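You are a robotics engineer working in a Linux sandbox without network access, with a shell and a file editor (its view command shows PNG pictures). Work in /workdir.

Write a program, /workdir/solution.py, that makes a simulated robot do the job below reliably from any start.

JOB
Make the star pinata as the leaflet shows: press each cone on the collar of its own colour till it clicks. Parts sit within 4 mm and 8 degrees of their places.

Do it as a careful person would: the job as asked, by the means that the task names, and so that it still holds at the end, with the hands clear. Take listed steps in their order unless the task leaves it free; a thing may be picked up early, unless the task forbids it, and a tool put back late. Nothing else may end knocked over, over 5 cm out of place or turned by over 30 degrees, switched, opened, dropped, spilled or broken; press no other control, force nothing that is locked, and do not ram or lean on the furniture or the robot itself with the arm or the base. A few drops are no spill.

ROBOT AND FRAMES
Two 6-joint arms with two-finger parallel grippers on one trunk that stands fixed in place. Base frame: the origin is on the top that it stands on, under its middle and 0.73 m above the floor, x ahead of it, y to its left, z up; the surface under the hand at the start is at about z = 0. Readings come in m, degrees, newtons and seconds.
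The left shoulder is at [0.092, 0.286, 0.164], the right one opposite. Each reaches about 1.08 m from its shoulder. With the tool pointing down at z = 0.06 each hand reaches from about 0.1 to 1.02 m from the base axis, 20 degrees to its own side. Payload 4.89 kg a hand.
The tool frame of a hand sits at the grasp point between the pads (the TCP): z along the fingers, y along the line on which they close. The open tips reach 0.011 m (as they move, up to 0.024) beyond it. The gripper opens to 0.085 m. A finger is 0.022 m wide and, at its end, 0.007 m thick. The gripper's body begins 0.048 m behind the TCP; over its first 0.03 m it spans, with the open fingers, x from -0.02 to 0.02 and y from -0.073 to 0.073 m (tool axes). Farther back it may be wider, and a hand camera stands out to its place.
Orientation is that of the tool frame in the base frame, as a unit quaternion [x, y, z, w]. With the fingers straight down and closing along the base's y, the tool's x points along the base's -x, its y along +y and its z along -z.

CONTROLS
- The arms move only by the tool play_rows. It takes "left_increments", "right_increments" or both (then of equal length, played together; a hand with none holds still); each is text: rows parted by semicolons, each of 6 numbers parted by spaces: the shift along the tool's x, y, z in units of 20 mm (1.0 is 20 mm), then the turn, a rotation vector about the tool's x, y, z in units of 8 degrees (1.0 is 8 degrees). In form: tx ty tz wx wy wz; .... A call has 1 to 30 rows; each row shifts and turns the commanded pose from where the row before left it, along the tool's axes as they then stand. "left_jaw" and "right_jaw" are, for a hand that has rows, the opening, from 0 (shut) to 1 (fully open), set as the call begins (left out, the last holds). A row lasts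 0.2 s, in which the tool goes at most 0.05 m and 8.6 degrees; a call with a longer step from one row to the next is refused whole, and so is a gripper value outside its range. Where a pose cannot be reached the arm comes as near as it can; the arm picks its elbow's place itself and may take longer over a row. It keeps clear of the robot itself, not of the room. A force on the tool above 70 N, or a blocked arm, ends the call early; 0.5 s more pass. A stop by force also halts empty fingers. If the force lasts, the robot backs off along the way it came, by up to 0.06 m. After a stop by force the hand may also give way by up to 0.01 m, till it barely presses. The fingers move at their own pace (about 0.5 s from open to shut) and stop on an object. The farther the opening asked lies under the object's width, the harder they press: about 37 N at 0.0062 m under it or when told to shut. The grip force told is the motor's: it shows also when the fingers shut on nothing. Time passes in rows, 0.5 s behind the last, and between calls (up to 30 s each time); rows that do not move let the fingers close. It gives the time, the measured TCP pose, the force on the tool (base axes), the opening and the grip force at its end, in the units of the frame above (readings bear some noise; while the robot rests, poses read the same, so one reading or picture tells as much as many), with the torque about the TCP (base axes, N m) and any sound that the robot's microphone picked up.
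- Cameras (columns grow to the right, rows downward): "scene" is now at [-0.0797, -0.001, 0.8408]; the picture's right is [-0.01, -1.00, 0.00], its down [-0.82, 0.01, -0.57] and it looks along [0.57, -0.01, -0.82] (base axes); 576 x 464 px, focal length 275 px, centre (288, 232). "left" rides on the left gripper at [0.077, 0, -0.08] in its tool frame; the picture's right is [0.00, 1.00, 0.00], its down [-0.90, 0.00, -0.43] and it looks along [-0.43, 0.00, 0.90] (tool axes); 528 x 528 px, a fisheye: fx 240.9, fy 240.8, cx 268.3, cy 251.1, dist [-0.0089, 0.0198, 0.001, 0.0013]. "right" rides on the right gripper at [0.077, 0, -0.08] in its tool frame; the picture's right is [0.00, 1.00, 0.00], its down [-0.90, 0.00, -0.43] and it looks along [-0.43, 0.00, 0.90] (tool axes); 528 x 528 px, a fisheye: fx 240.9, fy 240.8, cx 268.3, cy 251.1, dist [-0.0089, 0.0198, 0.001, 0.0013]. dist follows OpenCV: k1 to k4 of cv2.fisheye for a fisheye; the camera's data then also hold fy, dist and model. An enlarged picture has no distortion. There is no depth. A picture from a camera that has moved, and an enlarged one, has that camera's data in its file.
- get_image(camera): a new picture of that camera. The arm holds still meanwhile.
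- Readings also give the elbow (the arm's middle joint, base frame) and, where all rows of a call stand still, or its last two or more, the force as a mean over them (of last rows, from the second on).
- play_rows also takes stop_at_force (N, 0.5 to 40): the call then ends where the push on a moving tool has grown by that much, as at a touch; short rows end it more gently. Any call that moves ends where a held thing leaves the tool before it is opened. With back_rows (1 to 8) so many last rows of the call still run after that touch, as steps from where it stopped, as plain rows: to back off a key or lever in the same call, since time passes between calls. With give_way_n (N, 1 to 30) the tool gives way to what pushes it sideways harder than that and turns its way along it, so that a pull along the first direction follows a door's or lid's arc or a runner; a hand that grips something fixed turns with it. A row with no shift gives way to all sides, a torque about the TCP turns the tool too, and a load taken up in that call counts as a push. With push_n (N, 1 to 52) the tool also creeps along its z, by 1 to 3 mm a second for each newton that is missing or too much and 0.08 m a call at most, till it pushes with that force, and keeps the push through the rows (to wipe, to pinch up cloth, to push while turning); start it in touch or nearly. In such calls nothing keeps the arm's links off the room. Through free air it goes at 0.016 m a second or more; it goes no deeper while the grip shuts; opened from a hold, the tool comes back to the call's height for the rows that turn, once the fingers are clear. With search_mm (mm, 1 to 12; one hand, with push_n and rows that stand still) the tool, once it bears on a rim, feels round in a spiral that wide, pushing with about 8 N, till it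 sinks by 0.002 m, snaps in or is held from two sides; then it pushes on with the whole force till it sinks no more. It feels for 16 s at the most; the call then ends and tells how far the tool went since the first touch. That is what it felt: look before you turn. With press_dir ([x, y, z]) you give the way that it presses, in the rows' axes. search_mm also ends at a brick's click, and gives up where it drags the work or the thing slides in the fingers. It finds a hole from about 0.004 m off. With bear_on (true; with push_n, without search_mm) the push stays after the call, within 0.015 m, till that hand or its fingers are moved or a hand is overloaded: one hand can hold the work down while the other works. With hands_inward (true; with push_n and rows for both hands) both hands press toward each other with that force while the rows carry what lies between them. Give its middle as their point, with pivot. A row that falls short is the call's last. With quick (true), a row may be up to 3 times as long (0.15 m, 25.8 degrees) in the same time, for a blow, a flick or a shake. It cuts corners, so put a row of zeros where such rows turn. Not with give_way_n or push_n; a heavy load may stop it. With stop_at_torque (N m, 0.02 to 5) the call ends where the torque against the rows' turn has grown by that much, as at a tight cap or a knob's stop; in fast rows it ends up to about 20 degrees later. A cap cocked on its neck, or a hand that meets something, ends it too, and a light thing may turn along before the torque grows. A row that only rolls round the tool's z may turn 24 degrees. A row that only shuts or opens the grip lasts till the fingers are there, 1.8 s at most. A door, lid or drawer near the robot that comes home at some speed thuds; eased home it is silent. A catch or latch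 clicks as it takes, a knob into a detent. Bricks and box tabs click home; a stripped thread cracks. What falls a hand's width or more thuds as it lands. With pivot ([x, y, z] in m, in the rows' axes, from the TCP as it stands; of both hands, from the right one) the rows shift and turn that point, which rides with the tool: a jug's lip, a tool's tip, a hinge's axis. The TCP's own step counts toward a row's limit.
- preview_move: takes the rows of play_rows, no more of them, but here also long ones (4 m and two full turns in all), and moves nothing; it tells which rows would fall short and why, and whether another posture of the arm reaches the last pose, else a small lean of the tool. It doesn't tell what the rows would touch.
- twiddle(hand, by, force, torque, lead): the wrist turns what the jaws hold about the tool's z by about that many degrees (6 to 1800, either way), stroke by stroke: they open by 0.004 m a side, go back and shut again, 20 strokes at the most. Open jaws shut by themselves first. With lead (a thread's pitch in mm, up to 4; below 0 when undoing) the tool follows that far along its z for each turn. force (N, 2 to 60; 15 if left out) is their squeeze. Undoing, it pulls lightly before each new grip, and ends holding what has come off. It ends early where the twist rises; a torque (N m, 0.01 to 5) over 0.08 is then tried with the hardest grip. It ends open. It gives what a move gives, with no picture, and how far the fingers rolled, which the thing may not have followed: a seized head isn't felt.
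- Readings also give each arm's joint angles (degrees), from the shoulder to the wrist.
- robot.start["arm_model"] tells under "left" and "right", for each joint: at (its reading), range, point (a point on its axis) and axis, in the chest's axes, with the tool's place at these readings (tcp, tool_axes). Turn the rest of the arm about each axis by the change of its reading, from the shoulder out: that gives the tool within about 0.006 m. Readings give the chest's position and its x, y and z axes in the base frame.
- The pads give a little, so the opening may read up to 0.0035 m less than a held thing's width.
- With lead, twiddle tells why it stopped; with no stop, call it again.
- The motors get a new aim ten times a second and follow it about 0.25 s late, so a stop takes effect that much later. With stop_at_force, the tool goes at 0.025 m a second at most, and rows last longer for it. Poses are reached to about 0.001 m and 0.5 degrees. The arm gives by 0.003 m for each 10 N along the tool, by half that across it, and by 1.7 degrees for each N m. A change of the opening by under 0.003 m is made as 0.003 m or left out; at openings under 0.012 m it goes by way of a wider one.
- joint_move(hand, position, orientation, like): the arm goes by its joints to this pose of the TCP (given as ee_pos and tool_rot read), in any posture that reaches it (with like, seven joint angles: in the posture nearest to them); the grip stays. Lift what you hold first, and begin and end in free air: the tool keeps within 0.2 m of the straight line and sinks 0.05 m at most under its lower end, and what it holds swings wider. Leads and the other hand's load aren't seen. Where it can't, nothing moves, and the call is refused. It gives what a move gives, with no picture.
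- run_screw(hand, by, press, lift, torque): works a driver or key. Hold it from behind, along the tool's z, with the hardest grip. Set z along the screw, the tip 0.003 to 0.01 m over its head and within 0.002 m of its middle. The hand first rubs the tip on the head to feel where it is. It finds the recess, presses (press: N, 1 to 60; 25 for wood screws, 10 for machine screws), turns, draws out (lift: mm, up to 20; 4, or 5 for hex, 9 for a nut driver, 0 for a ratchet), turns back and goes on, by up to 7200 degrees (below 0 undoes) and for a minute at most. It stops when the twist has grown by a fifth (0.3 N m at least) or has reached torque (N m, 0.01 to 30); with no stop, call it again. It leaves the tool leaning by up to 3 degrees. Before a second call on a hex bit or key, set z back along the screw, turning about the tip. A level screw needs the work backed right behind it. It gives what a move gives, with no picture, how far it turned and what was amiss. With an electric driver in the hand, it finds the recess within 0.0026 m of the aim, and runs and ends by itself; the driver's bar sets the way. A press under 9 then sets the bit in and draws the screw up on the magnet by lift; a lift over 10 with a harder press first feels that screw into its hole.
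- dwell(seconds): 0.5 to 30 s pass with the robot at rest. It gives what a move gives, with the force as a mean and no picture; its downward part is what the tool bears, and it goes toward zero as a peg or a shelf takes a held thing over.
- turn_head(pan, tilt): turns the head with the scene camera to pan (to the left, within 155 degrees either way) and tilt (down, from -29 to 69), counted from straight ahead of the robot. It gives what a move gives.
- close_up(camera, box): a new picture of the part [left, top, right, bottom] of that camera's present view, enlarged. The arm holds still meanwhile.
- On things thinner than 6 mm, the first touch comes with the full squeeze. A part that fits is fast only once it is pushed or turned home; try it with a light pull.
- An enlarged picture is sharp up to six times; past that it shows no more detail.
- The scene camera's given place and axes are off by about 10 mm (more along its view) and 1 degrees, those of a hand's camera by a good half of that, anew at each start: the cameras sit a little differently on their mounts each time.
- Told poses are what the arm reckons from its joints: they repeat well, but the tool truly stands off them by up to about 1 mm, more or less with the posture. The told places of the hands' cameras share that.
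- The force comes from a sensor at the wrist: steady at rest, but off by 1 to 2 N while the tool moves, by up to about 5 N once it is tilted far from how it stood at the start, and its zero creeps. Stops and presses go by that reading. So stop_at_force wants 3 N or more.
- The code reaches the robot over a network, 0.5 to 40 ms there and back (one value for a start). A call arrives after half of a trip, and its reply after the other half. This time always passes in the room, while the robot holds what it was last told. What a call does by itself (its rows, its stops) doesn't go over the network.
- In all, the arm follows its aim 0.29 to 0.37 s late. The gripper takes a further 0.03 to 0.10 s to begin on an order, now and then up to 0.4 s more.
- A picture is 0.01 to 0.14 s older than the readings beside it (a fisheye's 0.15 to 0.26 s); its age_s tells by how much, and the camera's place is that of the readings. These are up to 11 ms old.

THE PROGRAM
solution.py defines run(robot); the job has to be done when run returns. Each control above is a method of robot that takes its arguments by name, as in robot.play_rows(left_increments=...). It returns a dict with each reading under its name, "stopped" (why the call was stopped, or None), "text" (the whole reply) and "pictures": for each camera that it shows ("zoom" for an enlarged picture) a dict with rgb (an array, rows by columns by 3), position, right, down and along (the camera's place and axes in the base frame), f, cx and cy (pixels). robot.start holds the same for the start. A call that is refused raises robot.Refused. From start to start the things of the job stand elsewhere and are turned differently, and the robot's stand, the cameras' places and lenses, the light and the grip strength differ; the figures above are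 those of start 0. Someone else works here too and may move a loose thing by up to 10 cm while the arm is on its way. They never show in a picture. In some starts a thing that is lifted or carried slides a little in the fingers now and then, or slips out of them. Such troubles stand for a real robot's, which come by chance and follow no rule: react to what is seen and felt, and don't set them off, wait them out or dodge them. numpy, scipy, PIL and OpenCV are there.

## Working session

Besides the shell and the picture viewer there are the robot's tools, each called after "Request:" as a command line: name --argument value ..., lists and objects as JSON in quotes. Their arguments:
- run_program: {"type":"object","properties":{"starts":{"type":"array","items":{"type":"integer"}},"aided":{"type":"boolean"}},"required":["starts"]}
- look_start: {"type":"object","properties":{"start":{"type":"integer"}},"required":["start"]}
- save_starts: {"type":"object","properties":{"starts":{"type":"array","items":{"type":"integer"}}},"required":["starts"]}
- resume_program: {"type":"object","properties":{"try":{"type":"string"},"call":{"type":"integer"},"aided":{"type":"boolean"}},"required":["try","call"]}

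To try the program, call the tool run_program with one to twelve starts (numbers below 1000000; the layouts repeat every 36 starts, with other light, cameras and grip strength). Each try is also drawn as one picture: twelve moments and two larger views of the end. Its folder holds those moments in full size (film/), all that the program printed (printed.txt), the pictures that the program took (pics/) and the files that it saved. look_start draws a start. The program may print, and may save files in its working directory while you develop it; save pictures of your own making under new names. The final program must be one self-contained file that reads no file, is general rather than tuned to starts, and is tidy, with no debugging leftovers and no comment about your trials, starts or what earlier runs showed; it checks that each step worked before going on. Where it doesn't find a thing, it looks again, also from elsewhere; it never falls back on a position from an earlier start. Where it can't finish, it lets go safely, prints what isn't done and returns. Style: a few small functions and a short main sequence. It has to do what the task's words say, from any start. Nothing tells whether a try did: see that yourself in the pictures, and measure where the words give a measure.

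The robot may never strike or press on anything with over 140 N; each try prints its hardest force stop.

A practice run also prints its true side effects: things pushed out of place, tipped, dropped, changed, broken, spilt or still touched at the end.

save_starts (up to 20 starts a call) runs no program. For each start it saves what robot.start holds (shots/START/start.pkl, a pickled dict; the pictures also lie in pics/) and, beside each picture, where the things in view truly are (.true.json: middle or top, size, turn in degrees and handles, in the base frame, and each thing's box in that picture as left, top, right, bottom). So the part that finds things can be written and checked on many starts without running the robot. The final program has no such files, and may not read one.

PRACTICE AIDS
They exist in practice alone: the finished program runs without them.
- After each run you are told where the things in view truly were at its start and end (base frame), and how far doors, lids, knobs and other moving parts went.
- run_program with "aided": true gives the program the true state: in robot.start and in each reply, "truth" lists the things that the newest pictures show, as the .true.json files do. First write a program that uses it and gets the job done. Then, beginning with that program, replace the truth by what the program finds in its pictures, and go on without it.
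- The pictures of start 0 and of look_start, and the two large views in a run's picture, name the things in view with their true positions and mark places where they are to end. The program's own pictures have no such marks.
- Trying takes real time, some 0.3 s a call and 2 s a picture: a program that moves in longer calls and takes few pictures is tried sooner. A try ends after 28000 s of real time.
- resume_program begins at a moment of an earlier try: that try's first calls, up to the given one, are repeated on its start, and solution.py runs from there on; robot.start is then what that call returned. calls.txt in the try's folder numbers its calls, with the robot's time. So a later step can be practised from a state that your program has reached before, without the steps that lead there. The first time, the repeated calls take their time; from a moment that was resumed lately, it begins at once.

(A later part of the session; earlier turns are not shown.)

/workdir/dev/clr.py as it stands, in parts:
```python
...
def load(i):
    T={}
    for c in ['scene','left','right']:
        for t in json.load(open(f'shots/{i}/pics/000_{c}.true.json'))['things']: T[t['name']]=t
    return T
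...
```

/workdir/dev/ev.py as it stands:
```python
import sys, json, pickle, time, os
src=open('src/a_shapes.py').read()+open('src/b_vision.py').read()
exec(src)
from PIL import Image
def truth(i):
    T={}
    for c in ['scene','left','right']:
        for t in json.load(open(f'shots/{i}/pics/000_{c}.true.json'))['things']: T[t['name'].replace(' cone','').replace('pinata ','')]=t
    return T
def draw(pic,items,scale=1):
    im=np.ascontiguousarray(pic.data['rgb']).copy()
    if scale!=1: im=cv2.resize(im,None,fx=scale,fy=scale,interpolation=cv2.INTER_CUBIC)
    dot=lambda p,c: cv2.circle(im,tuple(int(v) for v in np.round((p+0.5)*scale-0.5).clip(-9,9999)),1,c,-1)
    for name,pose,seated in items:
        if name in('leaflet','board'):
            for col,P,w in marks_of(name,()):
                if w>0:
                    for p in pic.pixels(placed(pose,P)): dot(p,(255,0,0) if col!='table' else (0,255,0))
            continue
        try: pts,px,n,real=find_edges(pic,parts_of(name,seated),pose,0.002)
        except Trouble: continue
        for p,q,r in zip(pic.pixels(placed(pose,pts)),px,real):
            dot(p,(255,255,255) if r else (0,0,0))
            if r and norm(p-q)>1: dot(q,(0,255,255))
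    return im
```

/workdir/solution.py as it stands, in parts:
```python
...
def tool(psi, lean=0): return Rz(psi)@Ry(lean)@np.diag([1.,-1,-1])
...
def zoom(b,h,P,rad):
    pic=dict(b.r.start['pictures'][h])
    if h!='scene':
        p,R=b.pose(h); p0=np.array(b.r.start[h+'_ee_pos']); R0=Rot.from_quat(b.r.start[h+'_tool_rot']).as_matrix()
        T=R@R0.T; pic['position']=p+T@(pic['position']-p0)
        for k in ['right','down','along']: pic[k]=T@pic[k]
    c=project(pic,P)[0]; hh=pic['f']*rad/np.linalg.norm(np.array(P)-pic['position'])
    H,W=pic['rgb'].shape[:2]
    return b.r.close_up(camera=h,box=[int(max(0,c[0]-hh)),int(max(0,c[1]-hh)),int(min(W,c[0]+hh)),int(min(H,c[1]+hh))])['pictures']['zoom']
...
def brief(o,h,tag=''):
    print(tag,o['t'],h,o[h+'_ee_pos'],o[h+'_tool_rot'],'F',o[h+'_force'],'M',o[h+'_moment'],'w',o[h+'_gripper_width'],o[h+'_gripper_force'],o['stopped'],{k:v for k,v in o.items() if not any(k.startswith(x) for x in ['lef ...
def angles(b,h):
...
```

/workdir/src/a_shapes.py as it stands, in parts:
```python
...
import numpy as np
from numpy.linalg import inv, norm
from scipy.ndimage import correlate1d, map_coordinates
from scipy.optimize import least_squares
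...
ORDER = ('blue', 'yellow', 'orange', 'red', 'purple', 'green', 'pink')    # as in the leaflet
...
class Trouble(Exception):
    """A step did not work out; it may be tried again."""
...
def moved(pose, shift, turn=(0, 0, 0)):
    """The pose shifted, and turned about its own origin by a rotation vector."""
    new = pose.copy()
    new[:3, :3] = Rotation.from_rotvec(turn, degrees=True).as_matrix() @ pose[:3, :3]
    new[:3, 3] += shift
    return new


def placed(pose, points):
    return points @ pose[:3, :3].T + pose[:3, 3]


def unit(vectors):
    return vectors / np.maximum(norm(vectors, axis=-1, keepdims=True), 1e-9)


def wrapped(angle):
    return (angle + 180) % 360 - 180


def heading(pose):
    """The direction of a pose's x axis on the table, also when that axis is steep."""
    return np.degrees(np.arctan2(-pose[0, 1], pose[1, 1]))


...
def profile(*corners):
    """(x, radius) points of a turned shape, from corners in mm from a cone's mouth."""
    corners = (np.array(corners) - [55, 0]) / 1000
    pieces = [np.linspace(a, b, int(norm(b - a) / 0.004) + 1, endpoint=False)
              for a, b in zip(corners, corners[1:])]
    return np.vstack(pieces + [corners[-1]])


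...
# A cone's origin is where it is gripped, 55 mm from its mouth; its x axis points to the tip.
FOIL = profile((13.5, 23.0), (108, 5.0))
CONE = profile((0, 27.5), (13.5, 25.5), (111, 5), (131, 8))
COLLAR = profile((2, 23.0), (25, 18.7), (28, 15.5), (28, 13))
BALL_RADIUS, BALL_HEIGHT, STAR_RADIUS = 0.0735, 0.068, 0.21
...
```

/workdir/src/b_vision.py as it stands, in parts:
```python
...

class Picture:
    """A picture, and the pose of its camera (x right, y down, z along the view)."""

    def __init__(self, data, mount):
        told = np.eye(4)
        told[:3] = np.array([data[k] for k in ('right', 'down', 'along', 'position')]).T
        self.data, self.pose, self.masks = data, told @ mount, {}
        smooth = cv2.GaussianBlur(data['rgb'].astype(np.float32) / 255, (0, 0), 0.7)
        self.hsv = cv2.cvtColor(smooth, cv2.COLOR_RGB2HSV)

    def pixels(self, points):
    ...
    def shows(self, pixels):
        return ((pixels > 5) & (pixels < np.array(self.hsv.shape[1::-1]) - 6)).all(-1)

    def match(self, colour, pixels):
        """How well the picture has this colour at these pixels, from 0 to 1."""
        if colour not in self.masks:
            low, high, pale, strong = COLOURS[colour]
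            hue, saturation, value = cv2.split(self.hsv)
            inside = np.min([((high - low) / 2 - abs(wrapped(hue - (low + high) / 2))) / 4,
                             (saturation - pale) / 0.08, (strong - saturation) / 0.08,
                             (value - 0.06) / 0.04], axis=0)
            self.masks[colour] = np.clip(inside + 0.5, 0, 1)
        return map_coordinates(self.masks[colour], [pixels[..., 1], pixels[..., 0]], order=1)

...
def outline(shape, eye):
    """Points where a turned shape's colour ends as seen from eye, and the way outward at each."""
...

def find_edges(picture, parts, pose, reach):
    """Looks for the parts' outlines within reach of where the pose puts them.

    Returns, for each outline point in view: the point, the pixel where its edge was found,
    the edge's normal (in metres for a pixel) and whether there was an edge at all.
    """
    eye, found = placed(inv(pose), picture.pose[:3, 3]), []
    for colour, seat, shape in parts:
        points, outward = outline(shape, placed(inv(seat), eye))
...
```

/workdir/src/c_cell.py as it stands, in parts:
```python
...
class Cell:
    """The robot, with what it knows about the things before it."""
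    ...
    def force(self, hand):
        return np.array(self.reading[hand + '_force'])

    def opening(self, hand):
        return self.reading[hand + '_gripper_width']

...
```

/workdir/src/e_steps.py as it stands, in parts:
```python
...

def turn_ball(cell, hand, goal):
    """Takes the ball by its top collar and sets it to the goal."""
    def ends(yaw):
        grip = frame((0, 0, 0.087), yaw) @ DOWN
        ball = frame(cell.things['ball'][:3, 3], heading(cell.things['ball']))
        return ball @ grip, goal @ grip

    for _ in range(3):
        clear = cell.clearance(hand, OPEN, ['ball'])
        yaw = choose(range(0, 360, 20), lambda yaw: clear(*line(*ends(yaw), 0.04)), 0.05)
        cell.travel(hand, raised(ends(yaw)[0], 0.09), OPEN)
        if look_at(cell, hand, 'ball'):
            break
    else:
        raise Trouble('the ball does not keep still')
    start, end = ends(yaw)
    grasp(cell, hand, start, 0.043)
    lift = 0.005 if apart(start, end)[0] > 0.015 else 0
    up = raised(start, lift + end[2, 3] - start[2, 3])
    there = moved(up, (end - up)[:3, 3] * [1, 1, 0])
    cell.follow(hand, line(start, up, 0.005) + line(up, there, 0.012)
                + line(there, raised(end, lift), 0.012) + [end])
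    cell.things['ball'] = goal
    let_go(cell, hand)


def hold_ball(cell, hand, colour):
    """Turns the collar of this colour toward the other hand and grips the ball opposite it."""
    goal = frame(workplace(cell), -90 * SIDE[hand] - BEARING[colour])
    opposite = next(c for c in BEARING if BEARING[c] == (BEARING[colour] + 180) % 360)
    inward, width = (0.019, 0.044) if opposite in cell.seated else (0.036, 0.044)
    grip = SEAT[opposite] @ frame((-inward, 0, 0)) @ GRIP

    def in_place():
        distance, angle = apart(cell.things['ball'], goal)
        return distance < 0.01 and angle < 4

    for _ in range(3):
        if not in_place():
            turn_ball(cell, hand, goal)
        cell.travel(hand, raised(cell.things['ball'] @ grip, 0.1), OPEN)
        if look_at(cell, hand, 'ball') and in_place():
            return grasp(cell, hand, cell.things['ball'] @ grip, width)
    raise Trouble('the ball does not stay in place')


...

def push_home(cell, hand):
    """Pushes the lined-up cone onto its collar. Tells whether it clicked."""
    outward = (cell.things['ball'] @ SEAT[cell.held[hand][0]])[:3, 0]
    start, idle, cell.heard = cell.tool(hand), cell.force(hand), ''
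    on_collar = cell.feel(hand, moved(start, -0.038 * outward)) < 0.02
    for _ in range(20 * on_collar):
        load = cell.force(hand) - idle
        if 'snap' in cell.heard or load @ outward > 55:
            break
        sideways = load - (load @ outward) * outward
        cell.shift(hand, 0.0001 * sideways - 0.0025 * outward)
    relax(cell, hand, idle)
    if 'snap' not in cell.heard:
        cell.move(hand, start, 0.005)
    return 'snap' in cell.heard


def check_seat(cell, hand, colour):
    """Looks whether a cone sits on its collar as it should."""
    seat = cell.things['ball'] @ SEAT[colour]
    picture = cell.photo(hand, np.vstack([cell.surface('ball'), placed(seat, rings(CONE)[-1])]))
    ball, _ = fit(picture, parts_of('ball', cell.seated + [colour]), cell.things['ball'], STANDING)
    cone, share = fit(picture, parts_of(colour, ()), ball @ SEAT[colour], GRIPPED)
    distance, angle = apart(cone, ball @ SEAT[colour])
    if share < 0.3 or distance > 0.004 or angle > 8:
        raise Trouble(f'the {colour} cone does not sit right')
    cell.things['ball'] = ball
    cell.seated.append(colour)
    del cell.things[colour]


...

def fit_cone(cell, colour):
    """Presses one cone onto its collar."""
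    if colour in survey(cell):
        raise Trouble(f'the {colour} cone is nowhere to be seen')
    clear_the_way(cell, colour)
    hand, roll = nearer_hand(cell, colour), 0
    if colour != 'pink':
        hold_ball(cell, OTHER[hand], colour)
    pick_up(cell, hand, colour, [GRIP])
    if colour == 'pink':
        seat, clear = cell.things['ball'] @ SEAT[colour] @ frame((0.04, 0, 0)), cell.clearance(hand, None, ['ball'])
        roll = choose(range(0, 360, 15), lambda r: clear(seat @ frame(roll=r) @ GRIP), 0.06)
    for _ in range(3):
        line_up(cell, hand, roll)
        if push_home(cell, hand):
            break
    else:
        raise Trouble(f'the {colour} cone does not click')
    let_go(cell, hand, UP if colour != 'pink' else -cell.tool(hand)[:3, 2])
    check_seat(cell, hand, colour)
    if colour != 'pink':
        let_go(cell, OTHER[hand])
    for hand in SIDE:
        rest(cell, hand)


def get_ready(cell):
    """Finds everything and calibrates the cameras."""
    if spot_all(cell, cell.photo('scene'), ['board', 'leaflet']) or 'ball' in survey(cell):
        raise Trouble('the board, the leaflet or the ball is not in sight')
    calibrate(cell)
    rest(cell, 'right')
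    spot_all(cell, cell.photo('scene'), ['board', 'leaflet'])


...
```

```bash
cd /workdir; (python3 dev/fake.py $(seq 0 17) > /tmp/f1 2>&1 & python3 dev/fake.py $(seq 18 35) > /tmp/f2 2>&1; wait); cat /tmp/f1 /tmp/f2
```

```text
0 5s cpu 434s sim [b] [y] [o] [r] [p] [g] [p]
1 6s cpu 493s sim carry_leaflet? 22 [b] best_grip? -38 [y] [o] [r] [p] [g] [p] carry_leaflet? 22
2 6s cpu 493s sim carry_leaflet? 22 [b] [y] [o] [r] [p] [g] [p] carry_leaflet? 22
3 6s cpu 496s sim carry_leaflet? 21 [b] [y] [o] [r] [p] [g] [p] carry_leaflet? 21
4 5s cpu 434s sim [b] [y] [o] [r] [p] [g] [p]
5 5s cpu 430s sim [b] best_grip? 3 [y] [o] [r] [p] [g] [p]
6 6s cpu 486s sim carry_leaflet? 22 [b] [y] [o] [r] [p] [g] [p] carry_leaflet? 22
7 5s cpu 445s sim [b] best_grip? -9 [y] [o] [r] [p] [g] [p]
8 6s cpu 496s sim carry_leaflet? 21 [b] best_grip? -18 [y] [o] [r] [p] [g] [p] carry_leaflet? 21
9 6s cpu 480s sim <module>:l -7/57 carry_leaflet? 17 [b] [y] [o] [r] [p] [g] [p] carry_leaflet? 17
10 6s cpu 487s sim carry_leaflet? 21 [b] [y] [o] [r] [p] [g] [p] carry_leaflet? 21
11 6s cpu 486s sim carry_leaflet? 21 [b] [y] [o] [r] [p] [g] [p] carry_leaflet? 21
12 5s cpu 489s sim carry_leaflet? 21 [b] [y] [o] [r] [p] [g] [p] carry_leaflet? 21
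13 5s cpu 433s sim [b] [y] [o] [r] [p] [g] [p]
14 6s cpu 500s sim carry_leaflet? 21 [b] [y] [o] [r] [p] [g] [p] carry_leaflet? 21
15 6s cpu 493s sim carry_leaflet? 21 [b] [y] [o] [r] [p] [g] [p] carry_leaflet? 21
16 6s cpu 496s sim carry_leaflet? 21 [b] [y] [o] [r] [p] [g] [p] carry_leaflet? 21
17 6s cpu 503s sim carry_leaflet? 21 [b] best_grip? 0 best_grip? 0 best_grip? 0 move_aside? 0 best_grip? 0 pick_up:l 2/2 put_aside? 4 [y] [o] [r] [p] [g] [p] carry_leaflet? 21
18 6s cpu 488s sim carry_leaflet? 21 [b] [y] [o] [r] [p] [g] [p] carry_leaflet? 21
19 5s cpu 491s sim rest? 6 carry_leaflet? 21 [b] best_grip? -2 [y] [o] [r] [p] [g] [p] carry_leaflet? 21 rest? 6
20 5s cpu 434s sim [b] [y] [o] [r] [p] [g] [p]
21 5s cpu 488s sim carry_leaflet? 21 [b] [y] [o] [r] [p] [g] [p] carry_leaflet? 21
22 5s cpu 444s sim [b] [y] [o] [r] [p] [g] [p]
23 5s cpu 432s sim [b] [y] [o] [r] [p] [g] [p]
24 5s cpu 428s sim [b] [y] [o] [r] [p] [g] [p]
25 5s cpu 487s sim carry_leaflet? 21 [b] [y] [o] [r] [p] [g] [p] carry_leaflet? 21
26 5s cpu 437s sim [b] [y] [o] [r] [p] [g] [p]
27 6s cpu 494s sim carry_leaflet? 17 [b] [y] [o] [r] [p] [g] [p] carry_leaflet? 17
28 5s cpu 440s sim [b] [y] [o] [r] [p] [g] [p]
29 6s cpu 495s sim carry_leaflet? 22 [b] [y] [o] [r] [p] [g] [p] carry_leaflet? 22
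30 6s cpu 496s sim carry_leaflet? 15 [b] [y] [o] [r] [p] [g] [p] carry_leaflet? 15
31 5s cpu 431s sim [b] [y] [o] [r] [p] [g] [p]
32 6s cpu 498s sim carry_leaflet? 22 [b] [y] [o] [r] [p] [g] [p] carry_leaflet? 22
33 5s cpu 444s sim [b] [y] [o] [r] [p] [g] [p]
34 6s cpu 488s sim carry_leaflet? 21 [b] [y] [o] [r] [p] [g] [p] carry_leaflet? 21
35 5s cpu 425s sim [b] [y] [o] [r] [p] [g] [p]
```

```bash
cd /workdir; cat > dev/hooks.py <<'E'


# ================================================================ development hooks
import sys, pickle, time, traceback
_log=open('debug.txt','w'); _rec=[]; _S=dict(truth={},n=0,cell=None)
def L(*a): print('%5.0f'%_S['cell'].reading['t'],*a,file=_log,flush=True)
def _f(v,k=1000,d=1): return '('+','.join('%.*f'%(d,x*k) for x in np.ravel(v))+')'
class _Proxy:
    def __init__(s,r): s._r=r; s.start=r.start; s.Refused=r.Refused
    def __getattr__(s,n):
        def call(**k):
            o=getattr(s._r,n)(**k); _S['n']+=1
            if o.get('truth'): _S['truth']={t['name'].replace(' cone','').replace('pinata ',''):t for t in o['truth']}
            x={k2:v for k2,v in o.items() if not any(k2.startswith(p) for p in ['left_','right_','chest','head ','head','pictures','stopped','text','truth']) and k2!='t' and 'allow' not in k2}
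            if o.get('heard'): x['heard']=o['heard']
            if o['stopped'] or (x and x!=_S.get('x')): L('   #%d'%_S['n'],o['stopped'],x)
            _S['x']=x
            return o
        return call
_photo=Cell.photo
def photo(self,camera,points=None):
    p=_photo(self,camera,points); p.idx=len(_rec); p.who=sys._getframe(1).f_code.co_name
    _rec.append(dict(who=p.who,camera=camera,data={k:v for k,v in p.data.items() if k!='rgb'},mount=self.mounts[camera],truth=_S['truth'],things=dict(self.things),seated=list(self.seated),held=dict(self.held),tool={h:self.tool(h) for h in SIDE},fits=[],call=_S['n']))
    return p
Cell.photo=photo
def _err(name,pose):
    t=_S['truth'].get(name)
    if not t: return ''
    if name in ORDER:
        e=placed(pose,np.array([0.0104,0,0]))-t['centre']
        return 'err%s tilt %.1f/%s'%(_f(e),np.degrees(np.arccos(pose[2,0])),t.get('tilt'))
    return 'err%s yaw %.1f'%(_f((pose[:3,3]-t['centre'])[:3 if name=='ball' else 2]),wrapped(heading(pose)-t['yaw']+(0 if name=='ball' else 90)))
_fit=fit
def fit(picture,parts,guess,spread):
    pose,share=_fit(picture,parts,guess,spread); name=parts[0][0] if len(parts)==1 and parts[0][2] is FOIL else 'ball'
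    _rec[picture.idx]['fits'].append((name,[(c,s,sh is FOIL) for c,s,sh in parts],guess,spread,pose,share))
    if sys._getframe(1).f_code.co_name not in('spot','<genexpr>','<listcomp>'):
        d=inv(guess)@pose
        L('  fit p%d'%picture.idx,picture.who,name,'%.2f'%share,'moved',_f(d[:3,3]),_f(Rotation.from_matrix(d[:3,:3]).as_rotvec(degrees=True),1),_err(name,pose))
    return pose,share
_spot=spot
def spot(cell,picture,name,*a,**k):
    pose=_spot(cell,picture,name,*a,**k); sh=[round(f[5],2) for f in _rec[picture.idx]['fits'] if f[0]==name]
    if picture.who!='survey' or pose is None or not cell.seated: L('  spot p%d'%picture.idx,picture.who,name,sh,None if pose is None else _f(pose[:3,3],1000,0)+' %.0f '%heading(pose)+_err(name,pose))
    return pose
spot.__name__='spot'
def _trace(n):
    f=globals()[n]
    def g(cell,*a,**k):
        L(n,*[x for x in a if isinstance(x,str)],'#%d'%_S['n'])
        try: r=f(cell,*a,**k)
        except Trouble as t: L('  TROUBLE in',n,t); raise
        if n=='grasp': L('  width',cell.opening(a[0]),cell.reading[a[0]+'_gripper_force'],'off',_f(cell.tool(a[0])[:3,3]-a[1][:3,3]),'F',cell.force(a[0]))
        if n=='calibrate':
            for c,m in cell.mounts.items(): L('  mount',c,_f(m[:3,3]),_f(Rotation.from_matrix(m[:3,:3]).as_rotvec(degrees=True),1,2))
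            L('  ball',_err('ball',cell.things['ball']))
        return r
    globals()[n]=g
for _n in ['calibrate','grasp','carry_leaflet','pick_up','put_aside','turn_ball','hold_ball','line_up','push_home','check_seat','fit_cone','recover']: _trace(_n)
_shift=Cell.shift
def shift(self,hand,by,step=0.02):
    r=_shift(self,hand,by,step); who=sys._getframe(1).f_code.co_name
    if who in('push_home','relax'): L('   ',who,_f(self.tool(hand)[:3,3]),'F',self.force(hand),'other',self.force(OTHER[hand]),'w',self.opening(hand),self.reading[hand+'_gripper_force'])
    return r
Cell.shift=shift
_init=Cell.__init__
def init(self,robot): _init(self,robot); _S['cell']=self
Cell.__init__=init
_run=run
def run(robot):
    t0=time.time()
    try: _run(_Proxy(robot))
    except Exception: L(traceback.format_exc()); raise
    finally:
        L('END calls',_S['n'],'pictures',len(_rec),'real %.0f'%(time.time()-t0)); pickle.dump(_rec,open('rec.pkl','wb'))
E
cat > dev/build.sh <<'E'
#!/bin/bash
cd /workdir; cat src/[a-e]_*.py > solution.py; [ "$1" = clean ] || cat dev/hooks.py >> solution.py; python3 -m py_compile solution.py; wc -l solution.py
E
chmod +x dev/build.sh; dev/build.sh; df -h /workdir | tail -1
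```

```text
994 solution.py
/dev/vda        252G  1.6G   80G   2% /
```

Request:
run_program --starts '[26]' --aided true

```text
start 26: the program ran to its end; ended at 152 s after 61 calls; force stops 0; side effects: none; picture: runs/013_start26/film.png
truly, at the start (base frame, m): pinata ball middle [0.585, 0.008, 0.068], turned -22.0 degrees; red cone middle [0.565, -0.241, 0.037], turned 90.0 degrees; yellow cone middle [0.655, 0.345, 0.037], turned 90.0 degrees; blue cone middle [0.475, 0.345, 0.037], turned 90.0 degrees; orange cone middle [0.565, 0.345, 0.037], turned 90.0 degrees; green cone middle [0.655, -0.241, 0.037], turned 90.0 degrees; purple cone middle [0.475, -0.241, 0.037], turned 90.0 degrees; pink cone middle [0.444, 0.113, 0.027], turned -41.0 degrees; pinata board middle [0.535, 0.052, 0.019], turned 90.0 degrees; pinata leaflet middle [0.2, -0.002, 0.133], turned 92.0 degrees
truly, at the end (base frame, m): pinata ball middle [0.585, 0.008, 0.068], turned -22.0 degrees; red cone middle [0.565, -0.241, 0.037], turned 90.0 degrees; yellow cone middle [0.655, 0.345, 0.037], turned 90.0 degrees; blue cone middle [0.475, 0.345, 0.037], turned 90.0 degrees; orange cone middle [0.565, 0.345, 0.037], turned 90.0 degrees; green cone middle [0.655, -0.241, 0.037], turned 90.0 degrees; purple cone middle [0.475, -0.241, 0.037], turned 90.0 degrees; pink cone middle [0.44, 0.108, 0.026], turned -108.0 degrees; coconut bar middle [0.56, -0.641, 0.009], turned 5.0 degrees; milk fudge middle [0.42, -0.651, 0.009], turned -4.0 degrees; pinata board middle [0.535, 0.052, 0.019], turned 90.0 degrees
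truly, parts that move: pink gift box right inner wall turns from 90 (shut) to 0 (open) degrees: 0 at the start, 0 to 0 on the way, 0 at the end; pink gift box right wall top turns from 90 (shut) to 0 (open) degrees: 0 at the start, 0 to 0 on the way, 0 at the end
Trouble: the left hand met something
Trouble: the left hand met something
Trouble: the left hand met something
Trouble: the left hand met something
Not done: blue, yellow, orange, red, purple, green, pink
```

```bash
cd /workdir; ls runs/013_start26 runs/013_start26/pics | tr '\n' ' '; cut -c1-220 runs/013_start26/debug.txt | head -90
```

```text
runs/013_start26: calls.txt debug.txt film film.png pics printed.txt rec.pkl solution.py  runs/013_start26/pics: 000_left.json 000_left.png 000_right.json 000_right.png 000_scene.json 000_scene.png 001_scene.json 001_scene.png 002_zoom.json 002_zoom.png 003_zoom.json 003_zoom.png 009_zoom.json 009_zoom.png 011_zoom.json 011_zoom.png 014_zoom.json 014_zoom.png 019_zoom.json 019_zoom.png 022_zoom.json 022_zoom.png 024_zoom.json 024_zoom.png 027_scene.json 027_scene.png 028_zoom.json 028_zoom.png 031_zoom.json 031_zoom.png 033_zoom.json 033_zoom.png 041_zoom.json 041_zoom.png 044_zoom.json 044_zoom.png 046_zoom.json 046_zoom.png 054_zoom.json 054_zoom.png 057_zoom.json 057_zoom.png 059_zoom.json 059_zoom.png 067_zoom.json 067_zoom.png 070_zoom.json 070_zoom.png 072_zoom.json 072_zoom.png 079_scene.json 079_scene.png     0    #1 None {'taken': ''}
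    0   spot p0 get_ready board [] (553,40,9) -1 err(18.0,-12.0) yaw -0.8
    0   spot p0 get_ready leaflet [] (223,-6,0) 2 err(23.0,-4.0) yaw -0.5
    0    #2 None {'1.93 times; it has an f, cx and cy of its own': ''}
    0   spot p1 survey ball [np.float64(0.82)] (606,-6,63) -22 err(20.6,-14.3,-4.7) yaw -0.4
    0   spot p1 survey blue [np.float64(0.65), np.float64(0.41)] (502,317,29) 80 err(28.6,-18.1,-9.8) tilt 100.6/90
    0   spot p1 survey yellow [np.float64(0.79), np.float64(0.39)] (683,325,30) 90 err(27.6,-10.0,-7.0) tilt 89.5/90
    0   spot p1 survey orange [np.float64(0.97), np.float64(0.5)] (590,328,33) 93 err(24.1,-7.1,-3.5) tilt 84.5/90
    0   spot p1 survey red [np.float64(0.81), np.float64(0.43)] (587,-244,29) -86 err(23.0,-13.5,-9.4) tilt 97.0/90
    0   spot p1 survey purple [np.float64(0.69), np.float64(0.41)] (499,-238,29) -83 err(25.3,-7.3,-10.4) tilt 104.1/90
    0   spot p1 survey green [np.float64(0.84), np.float64(0.39)] (678,-243,29) -82 err(24.9,-11.9,-9.9) tilt 98.7/90
    0   spot p1 survey pink [np.float64(0.65), np.float64(0.32)] (453,111,28) -35 err(17.0,-7.1,-2.0) tilt 108.0/98
    0 calibrate #2
    0    #3 None {'5.40 times; it has an f, cx and cy of its own': ''}
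    0   spot p2 sight_ball ball [np.float64(0.83)] (603,-7,67) -22 err(17.7,-15.0,-1.4) yaw -0.5
   16    #6 None {'1.20 times; it has an f, cx and cy of its own': ''}
   16   spot p3 sight_ball ball [np.float64(0.8)] (590,14,76) -22 err(4.7,5.7,8.3) yaw 0.1
   20    #8 None {'1.16 times; it has an f, cx and cy of its own': ''}
   20   spot p4 sight_ball ball [np.float64(0.84)] (581,13,77) -22 err(-4.3,4.7,8.9) yaw 0.4
   24    #10 None {'1.13 times; it has an f, cx and cy of its own': ''}
   24   spot p5 sight_ball ball [np.float64(0.74)] (580,4,76) -22 err(-5.1,-4.2,8.4) yaw 0.4
   36    #14 None {'1.21 times; it has an f, cx and cy of its own': ''}
   36   spot p6 sight_ball ball [np.float64(0.79)] (580,10,78) -22 err(-4.5,1.7,10.2) yaw -0.0
   40    #16 None {'1.16 times; it has an f, cx and cy of its own': ''}
   40   spot p7 sight_ball ball [np.float64(0.79)] (587,14,77) -22 err(1.8,6.0,9.2) yaw 0.0
   44    #18 None {'1.12 times; it has an f, cx and cy of its own': ''}
   44   spot p8 sight_ball ball [np.float64(0.85)] (592,9,77) -22 err(7.5,0.7,9.4) yaw -0.0
   44   mount scene (-5.3,5.9,-11.3) (-0.28,-0.66,-0.23)
   44   mount right (-5.3,-7.2,7.1) (0.12,0.18,-0.08)
   44   mount left (-1.2,0.6,10.1) (-0.52,-0.02,0.24)
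   44   ball err(1.0,-0.0,0.0) yaw 0.1
   48    #20 None {'taken': ''}
   48   spot p9 get_ready board [] (535,55,9) -0 err(0.0,3.0) yaw 0.0
   48   spot p9 get_ready leaflet [] (208,0,0) 2 
   48 fit_cone blue #20
   48    #21 None {'1.93 times; it has an f, cx and cy of its own': ''}
   48   spot p10 survey ball [np.float64(0.78)] (594,8,59) -22 err(9.2,-0.1,-9.3) yaw 0.3
   48   spot p10 survey blue [np.float64(0.7), np.float64(0.41)] (487,334,29) 84 err(13.2,-0.9,-9.9) tilt 101.3/90
   48   spot p10 survey yellow [np.float64(0.88), np.float64(0.43)] (663,343,33) 94 err(6.8,8.7,-3.2) tilt 83.9/90
   48   spot p10 survey orange [np.float64(0.68), np.float64(0.36)] (574,344,32) 95 err(8.3,9.4,-3.5) tilt 83.6/90
   48   spot p10 survey red [np.float64(0.81), np.float64(0.43)] (574,-230,29) -87 err(9.1,0.8,-9.6) tilt 96.9/90
   48   spot p10 survey purple [np.float64(0.61), np.float64(0.42)] (483,-223,29) -79 err(9.5,7.9,-10.3) tilt 101.7/90
   48   spot p10 survey green [np.float64(0.84), np.float64(0.43)] (664,-227,29) -82 err(10.2,3.4,-9.9) tilt 98.0/90
   48   spot p10 survey pink [np.float64(0.61), np.float64(0.3)] (435,127,29) -32 err(-0.9,9.0,-2.0) tilt 110.8/98
   48 pick_up left pink #21
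   59    #23 None {'1.93 times; it has an f, cx and cy of its own': ''}
   59   spot p11 look_at pink [np.float64(0.78), np.float64(0.28)] (438,118,16) -41 err(1.7,-1.2,-12.5) tilt 97.0/98
   62    #25 None {'1.90 times; it has an f, cx and cy of its own': ''}
   62   spot p12 look_at pink [np.float64(0.82), np.float64(0.32)] (440,117,10) -40 err(3.8,-3.0,-17.5) tilt 94.8/98
   62 grasp left #25
   63    #27 stopped in row 7 (left hand): the force on the tool changed by as much as was asked; the commanded pose now lies on the row's line, as far along as the tool got {}
   65   TROUBLE in grasp the left hand met something
   65   TROUBLE in pick_up the left hand met something
   65   TROUBLE in fit_cone the left hand met something
   65 recover #27
   75 fit_cone blue #30
   75    #31 None {'1.93 times; it has an f, cx and cy of its own': ''}
   75   spot p13 survey ball [np.float64(0.8)] (594,8,59) -22 err(8.8,0.0,-8.9) yaw 0.2
   75   spot p13 survey blue [np.float64(0.71), np.float64(0.39)] (487,334,29) 83 err(13.2,-1.2,-10.2) tilt 102.0/90
   75   spot p13 survey yellow [np.float64(0.9), np.float64(0.44)] (664,344,32) 95 err(7.6,9.7,-3.7) tilt 83.5/90
   75   spot p13 survey orange [np.float64(0.59), np.float64(0.47)] (576,342,31) 92 err(11.0,7.8,-5.4) tilt 86.8/90
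   75   spot p13 survey red [np.float64(0.82), np.float64(0.39)] (574,-230,28) -86 err(9.3,1.0,-9.8) tilt 96.9/90
   75   spot p13 survey purple [np.float64(0.61), np.float64(0.42)] (483,-223,29) -79 err(9.5,8.4,-10.4) tilt 102.3/90
   75   spot p13 survey green [np.float64(0.84), np.float64(0.41)] (664,-227,29) -82 err(10.4,3.8,-9.9) tilt 98.4/90
   75   spot p13 survey pink [np.float64(0.58), np.float64(0.31)] (429,121,28) -29 err(-2.3,8.7,-1.5) tilt 112.1/99
   75 pick_up left pink #31
   85    #33 None {'1.93 times; it has an f, cx and cy of its own': ''}
   85   spot p14 look_at pink [np.float64(0.78), np.float64(0.34)] (432,113,16) -37 err(0.2,-1.0,-12.1) tilt 99.3/99
   88    #35 None {'1.92 times; it has an f, cx and cy of its own': ''}
   88   spot p15 look_at pink [np.float64(0.88), np.float64(0.32)] (435,111,8) -36 err(3.4,-3.1,-19.6) tilt 96.3/99
   88 grasp left #35
   89    #37 stopped in row 6 (left hand): the force on the tool changed by as much as was asked; the commanded pose now lies on the row's line, as far along as the tool got {}
   91   TROUBLE in grasp the left hand met something
   91   TROUBLE in pick_up the left hand met something
   91   TROUBLE in fit_cone the left hand met something
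   91 recover #37
  100 fit_cone blue #40
  100    #41 None {'1.93 times; it has an f, cx and cy of its own': ''}
  100   spot p16 survey ball [np.float64(0.79)] (594,8,59) -22 err(8.7,-0.0,-8.6) yaw 0.2
  100   spot p16 survey blue [np.float64(0.71), np.float64(0.4)] (487,333,29) 83 err(13.3,-1.5,-10.3) tilt 102.3/90
  100   spot p16 survey yellow [np.float64(0.9), np.float64(0.45)] (664,345,32) 95 err(7.8,9.8,-4.0) tilt 83.4/90
  100   spot p16 survey orange [np.float64(0.71), np.float64(0.36)] (574,344,32) 96 err(7.9,9.5,-3.6) tilt 83.6/90
  100   spot p16 survey red [np.float64(0.81), np.float64(0.41)] (573,-230,29) -86 err(8.9,1.0,-9.1) tilt 97.1/90
  100   spot p16 survey purple [np.float64(0.61), np.float64(0.42)] (483,-223,29) -79 err(9.5,8.0,-10.3) tilt 101.7/90
  100   spot p16 survey green [np.float64(0.84), np.float64(0.42)] (663,-227,29) -82 err(9.9,3.7,-9.7) tilt 98.3/90
  100   spot p16 survey pink [np.float64(0.63), np.float64(0.33)] (431,123,28) -32 err(-0.9,10.3,-2.0) tilt 114.2/99
  100 pick_up left pink #41
  111    #43 None {'1.82 times; it has an f, cx and cy of its own': ''}
  111   spot p17 look_at pink [np.float64(0.65), np.float64(0.24)] (433,113,15) -36 err(1.4,-0.8,-13.5) tilt 103.0/99
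  113    #45 None {'1.81 times; it has an f, cx and cy of its own': ''}
```

```bash
cd /workdir; cat >> dev/ev.py <<'E'
import glob
def records(run):
    d=glob.glob('runs/%s*'%run)[0]; R=pickle.load(open(d+'/rec.pkl','rb'))
    fs=[f for f in sorted(glob.glob(d+'/pics/*.png'),key=lambda f:int(os.path.basename(f).split('_')[0])) if not os.path.basename(f).startswith('000')]
    assert len(fs)==len(R),(len(fs),len(R))
    for r,f in zip(R,fs): r['file']=f
    return R
def pic_of(r): return Picture({**r['data'],'rgb':np.array(Image.open(r['file']).convert('RGB'))},r['mount'])
def sheet(ims,cols,size=640,out='m.png'):
    W=Image.new('RGB',(cols*size,size*((len(ims)+cols-1)//cols)))
    for i,m in enumerate(ims):
        m=Image.fromarray(m); k=size/max(m.size); W.paste(m.resize((int(m.size[0]*k),int(m.size[1]*k)),Image.LANCZOS),(size*(i%cols),size*(i//cols)))
    W.save(out)
def drawfits(r,scale=2):
    pic=pic_of(r); im=cv2.resize(pic.data['rgb'],None,fx=scale,fy=scale,interpolation=cv2.INTER_CUBIC)
    dot=lambda p,c: cv2.circle(im,tuple(int(v) for v in np.round((p+0.5)*scale-0.5).clip(-9,9999)),2,c,-1)
    best={}
    for f in r['fits']:
        if f[0] not in best or f[5]>best[f[0]][5]: best[f[0]]=f
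    for name,parts,guess,spread,pose,share in best.values():
        pts,px,n,real=find_edges(pic,[(c,s,FOIL if foil else COLLAR) for c,s,foil in parts],pose,0.003)[:4]
        for p,q,ok in zip(pic.pixels(placed(pose,pts)),px,real):
            dot(p,(255,255,255) if ok else (0,0,0))
            if ok and norm(p-q)>1: dot(q,(0,255,255))
    cv2.putText(im,'%s %s'%(os.path.basename(r['file']),r['who']),(5,30),0,1,(255,255,0),2)
    return im
E
cat > dev/show.py <<'E'
exec(open('dev/ev.py').read())
R=records(sys.argv[1]); ids=[int(a) for a in sys.argv[2:]]
sheet([drawfits(R[i]) for i in ids],2 if len(ids)<=4 else 3,800 if len(ids)<=4 else 560)
E
python3 dev/show.py 013 10 11 12 4
```

```text
(no output)
```

View /workdir/m.png

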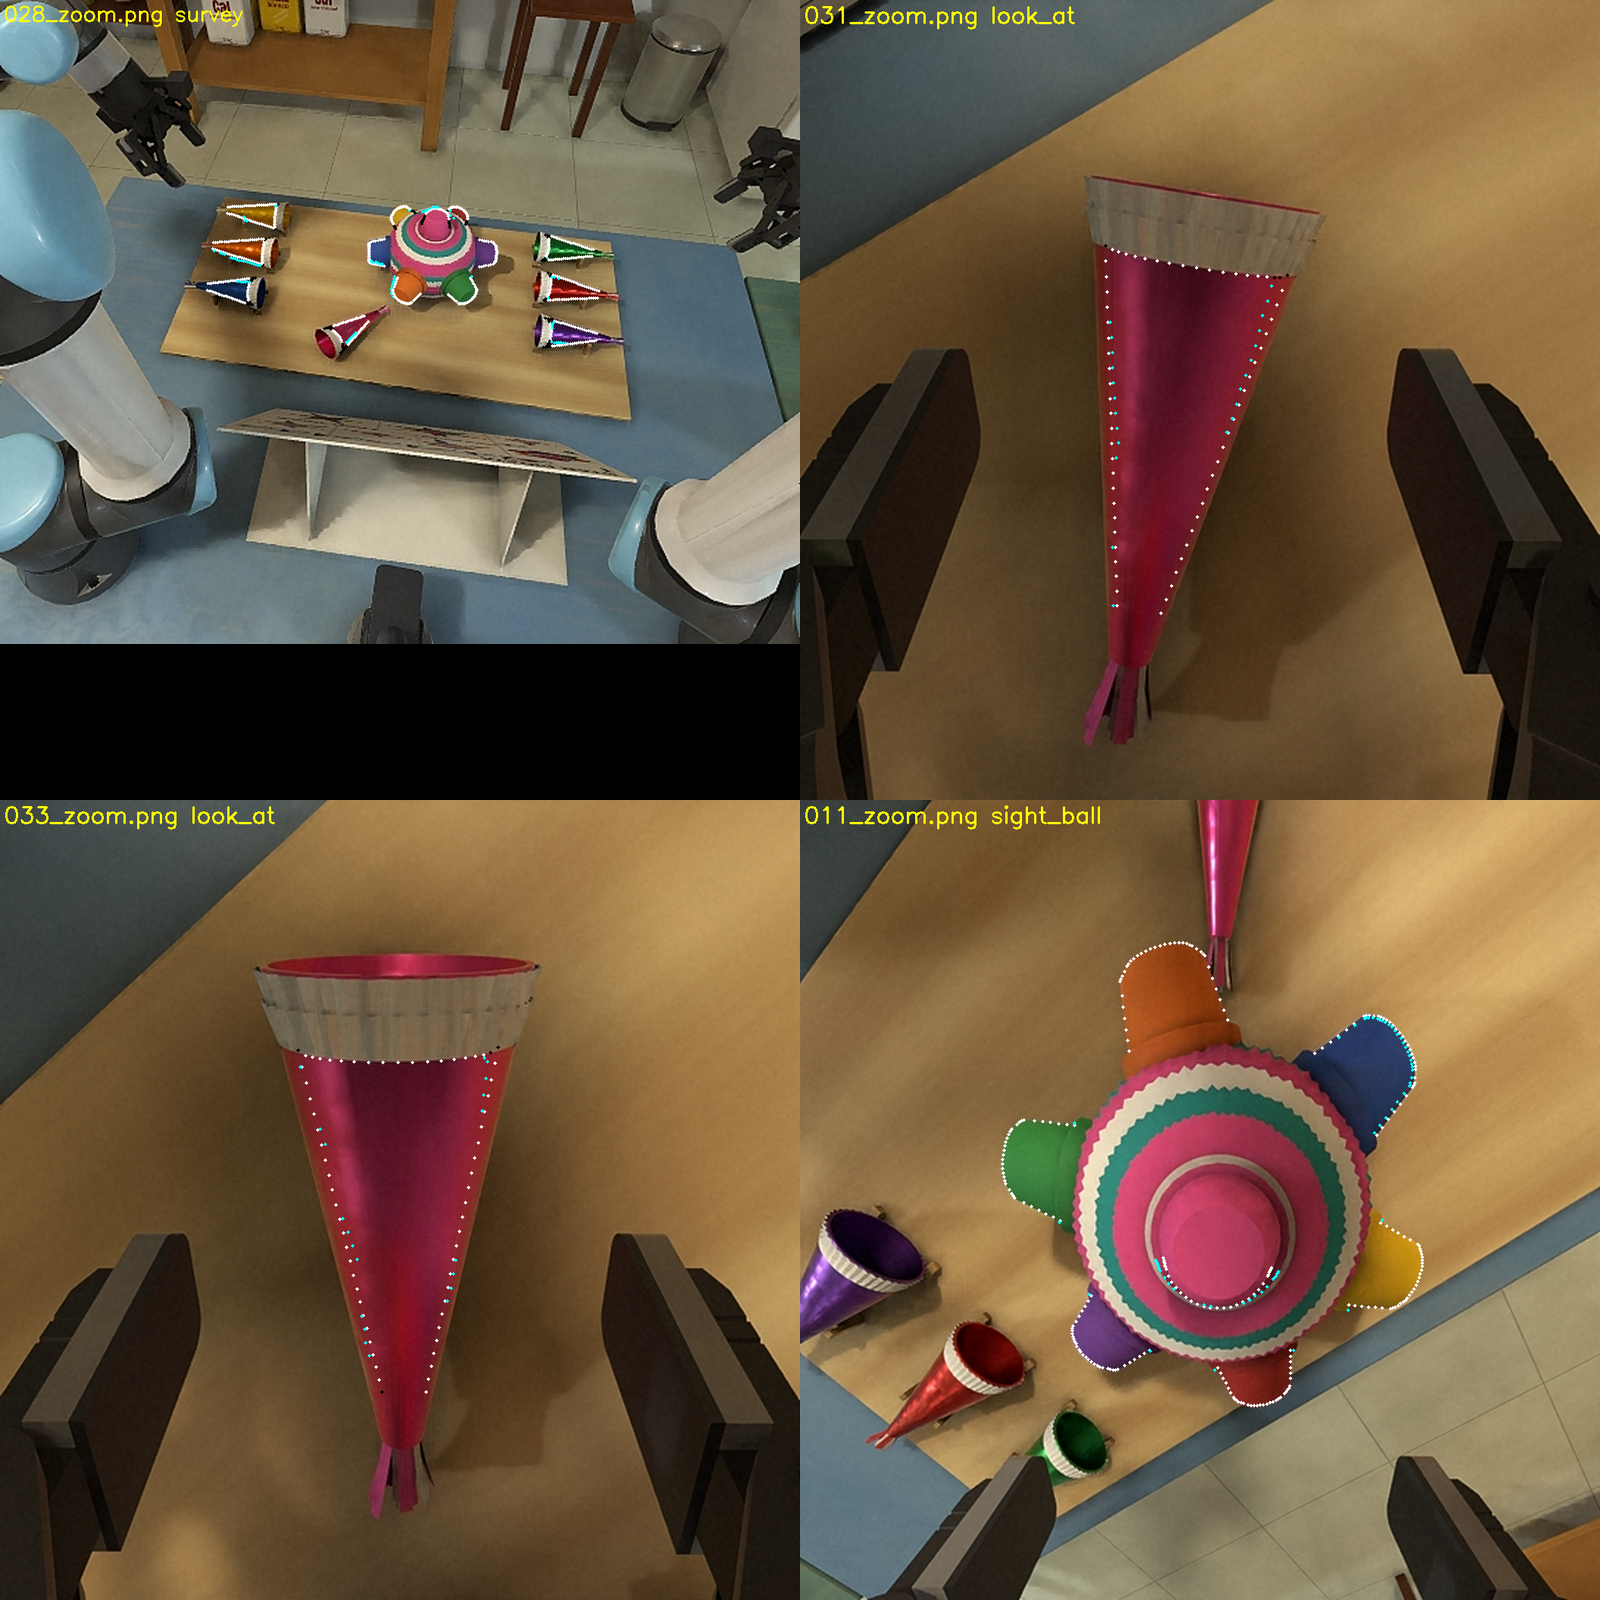

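```bash
cd /workdir; python3 - <<'E'
s=open('src/b_vision.py').read()
a=s.index("def find_edges"); 
s=s[:a]+'''def edge_offsets(picture, colour, pixels, normals, reach):
    """How far along each normal the colour ends in a sharp edge (nan for none), in pixels."""
    band = max(3, int(0.004 * np.median(norm(normals, axis=1))))    # foil mirrors others this far in
    width = max(2, int(reach * np.median(norm(normals, axis=1))))
    offsets = np.arange(-width - band - 2, width + band + 3)
    across = pixels[:, None] + offsets[:, None] * unit(normals)[:, None]
    step = norm(np.gradient(picture.shades(across), axis=1), axis=2)
    nearby = sliding_window_view(picture.match(colour, across), band, axis=1).max(2)
    inside, outside = nearby[:, 1:-band - 3], nearby[:, band + 3:-1]
    before, step, after = [step[:, band + k:k - band - 4 or None] for k in (1, 2, 3)]
    offsets = offsets[band + 2:-band - 2]
    merit = np.sqrt(step) * (step >= np.maximum(before, after)) * inside * (1 - 0.75 * outside)
    best = np.arange(len(merit)), (merit * (1 - 0.3 * abs(offsets) / width)).argmax(1)
    between = (after - before) / (4 * step - 2 * before - 2 * after + 1e-9)
    return np.where(merit[best] > 0.07, (offsets + between)[best], np.nan)


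def find_edges(picture, parts, pose, reach):
    """Looks for the parts' outlines within reach of where the pose puts them.

    Returns, for each outline point in view: the point, the pixel where its edge was found,
    the edge's normal (in metres for a pixel) and whether there was an edge at all.
    """
    eye, found = placed(inv(pose), picture.pose[:3, 3]), []
    for colour, seat, shape in parts:
        points, outward = outline(shape, placed(inv(seat), eye))
        points, beside = placed(seat, points), placed(seat, points + 0.001 * outward)
        pixels = picture.pixels(placed(pose, points))
        normals = (picture.pixels(placed(pose, beside)) - pixels) / 0.001
        ray = unit(eye - points)
        behind = ((points * ray).sum(1) < 0) & (norm(np.cross(points, ray), axis=1) < BALL_RADIUS)
        seen = picture.shows(pixels) & ~(behind & (len(parts) > 1))
        if seen.any():
            points, pixels, normals = points[seen], pixels[seen], normals[seen]
            offsets = edge_offsets(picture, colour, pixels, normals, reach)
            found.append((points, pixels + np.nan_to_num(offsets)[:, None] * unit(normals),
                          normals / (normals ** 2).sum(1, keepdims=True), ~np.isnan(offsets)))
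    if not found:
        raise Trouble('it is out of view')
    return [np.concatenate(column) for column in zip(*found)]


def fit(picture, parts, guess, spread):
    """The pose that lays the parts' outlines on the picture's, and the share that agrees.

    spread tells how far the guess may be off: along its own x, y, z, then about them.
    """
    def pose_at(change):
        return guess @ moved(np.eye(4), *np.split(change * spread, 2))

    def gaps(change):
        return ((picture.pixels(placed(pose_at(change), points)) - pixels) * normals).sum(1)

    change = np.zeros(6)
    for reach in (0.014, 0.01, 0.007, 0.005, 0.003, 0.002, 0.0015):
        points, pixels, normals, real = find_edges(picture, parts, pose_at(change), reach)
        blur = np.maximum(reach / 3, norm(normals, axis=1))
        weight = real * np.sqrt(60 / max(60, real.sum()))
        change = least_squares(lambda c: np.r_[weight * np.arctan(gaps(c) / blur), c], change, max_nfev=10).x
    return pose_at(change), (real & (abs(gaps(change)) < 1.2 * blur)).sum() / max(len(real), 40)


'''
s=s.replace("""        smooth = cv2.GaussianBlur(data['rgb'].astype(np.float32) / 255, (0, 0), 0.7)
        self.hsv = cv2.cvtColor(smooth, cv2.COLOR_RGB2HSV)
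""","""        smooth = cv2.GaussianBlur(data['rgb'].astype(np.float32) / 255, (0, 0), 0.8)
        self.hsv = cv2.cvtColor(smooth, cv2.COLOR_RGB2HSV)
        self.channels = cv2.split(np.sqrt(smooth))
""")
s=s.replace("""    def match(self, colour, pixels):""","""    def shades(self, pixels):
        return np.stack([sampled(channel, pixels) for channel in self.channels], -1)

    def match(self, colour, pixels):""")
s=s.replace("return map_coordinates(self.masks[colour], [pixels[..., 1], pixels[..., 0]], order=1)","return sampled(self.masks[colour], pixels)")
s=s.replace("""class Picture:""","""def sampled(image, pixels):
    return map_coordinates(image, [pixels[..., 1], pixels[..., 0]], order=1)


class Picture:""")
open('src/b_vision.py','w').write(s)
s=open('src/a_shapes.py').read()
s=s.replace("from scipy.ndimage import correlate1d, map_coordinates","from scipy.ndimage import map_coordinates").replace("from numpy.linalg import inv, norm","from numpy.lib.stride_tricks import sliding_window_view\nfrom numpy.linalg import inv, norm")
s=s.replace("FOIL = profile((13.5, 23.0), (108, 5.0))","FOIL = profile((13.5, 23.6), (110, 5.3))")
open('src/a_shapes.py','w').write(s)
E
cat > dev/refit.py <<'E'
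exec(open('dev/ev.py').read()); exec(open('src/c_cell.py').read()); exec(open('src/d_seeing.py').read())
def err(name,pose,T):
    t=T.get(name)
    if not t: return np.full(5,np.nan)
    if name in ORDER: return np.r_[1000*(placed(pose,np.array([0.0104,0,0]))-t['centre']),np.degrees(np.arccos(pose[2,0]))-t.get('tilt',90),0]
    return np.r_[1000*(pose[:3,3]-t['centre']),0,wrapped(heading(pose)-t['yaw'])]
def refit(r):
    pic=pic_of(r); best={}
    for k,(name,parts,guess,spread,pose,share) in enumerate(r['fits']):
        p,s=fit(pic,[(c,se,FOIL if f else COLLAR) for c,se,f in parts],guess,spread); r['fits'][k]=(name,parts,guess,spread,p,s)
        best.setdefault(name,[]).append((s,p))
    return {n:(sorted(v,key=lambda a:-a[0])) for n,v in best.items()}
if __name__=='__main__':
    R=records(sys.argv[1]); ids=[int(a) for a in sys.argv[2:]]
    for i in ids:
        for n,v in refit(R[i]).items(): print(i,R[i]['who'],n,[round(float(s),2) for s,_ in v],err(n,v[0][1],R[i]['truth']).round(1),round(heading(v[0][1])))
    sheet([drawfits(R[i]) for i in ids[:4]],2,800)
E
python3 dev/refit.py 013 10 11 12 4 2 3 5 14 15 17 18
```

```text
Traceback (most recent call last):
  File "/workdir/dev/refit.py", line 16, in <module>
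    for n,v in refit(R[i]).items(): print(i,R[i]['who'],n,[round(float(s),2) for s,_ in v],err(n,v[0][1],R[i]['truth']).round(1),round(heading(v[0][1])))
               ~~~~~^^^^^^
  File "/workdir/dev/refit.py", line 10, in refit
    p,s=fit(pic,[(c,se,FOIL if f else COLLAR) for c,se,f in parts],guess,spread); r['fits'][k]=(name,parts,guess,spread,p,s)
        ~~~^^^^^^^^^^^^^^^^^^^^^^^^^^^^^^^^^^^^^^^^^^^^^^^^^^^^^^^^^^^^^^^^^^^^^
  File "<string>", line 319, in fit
  File "<string>", line 298, in find_edges
  File "<string>", line 275, in edge_offsets
ValueError: operands could not be broadcast together with shapes (30,11) (30,12) 
```

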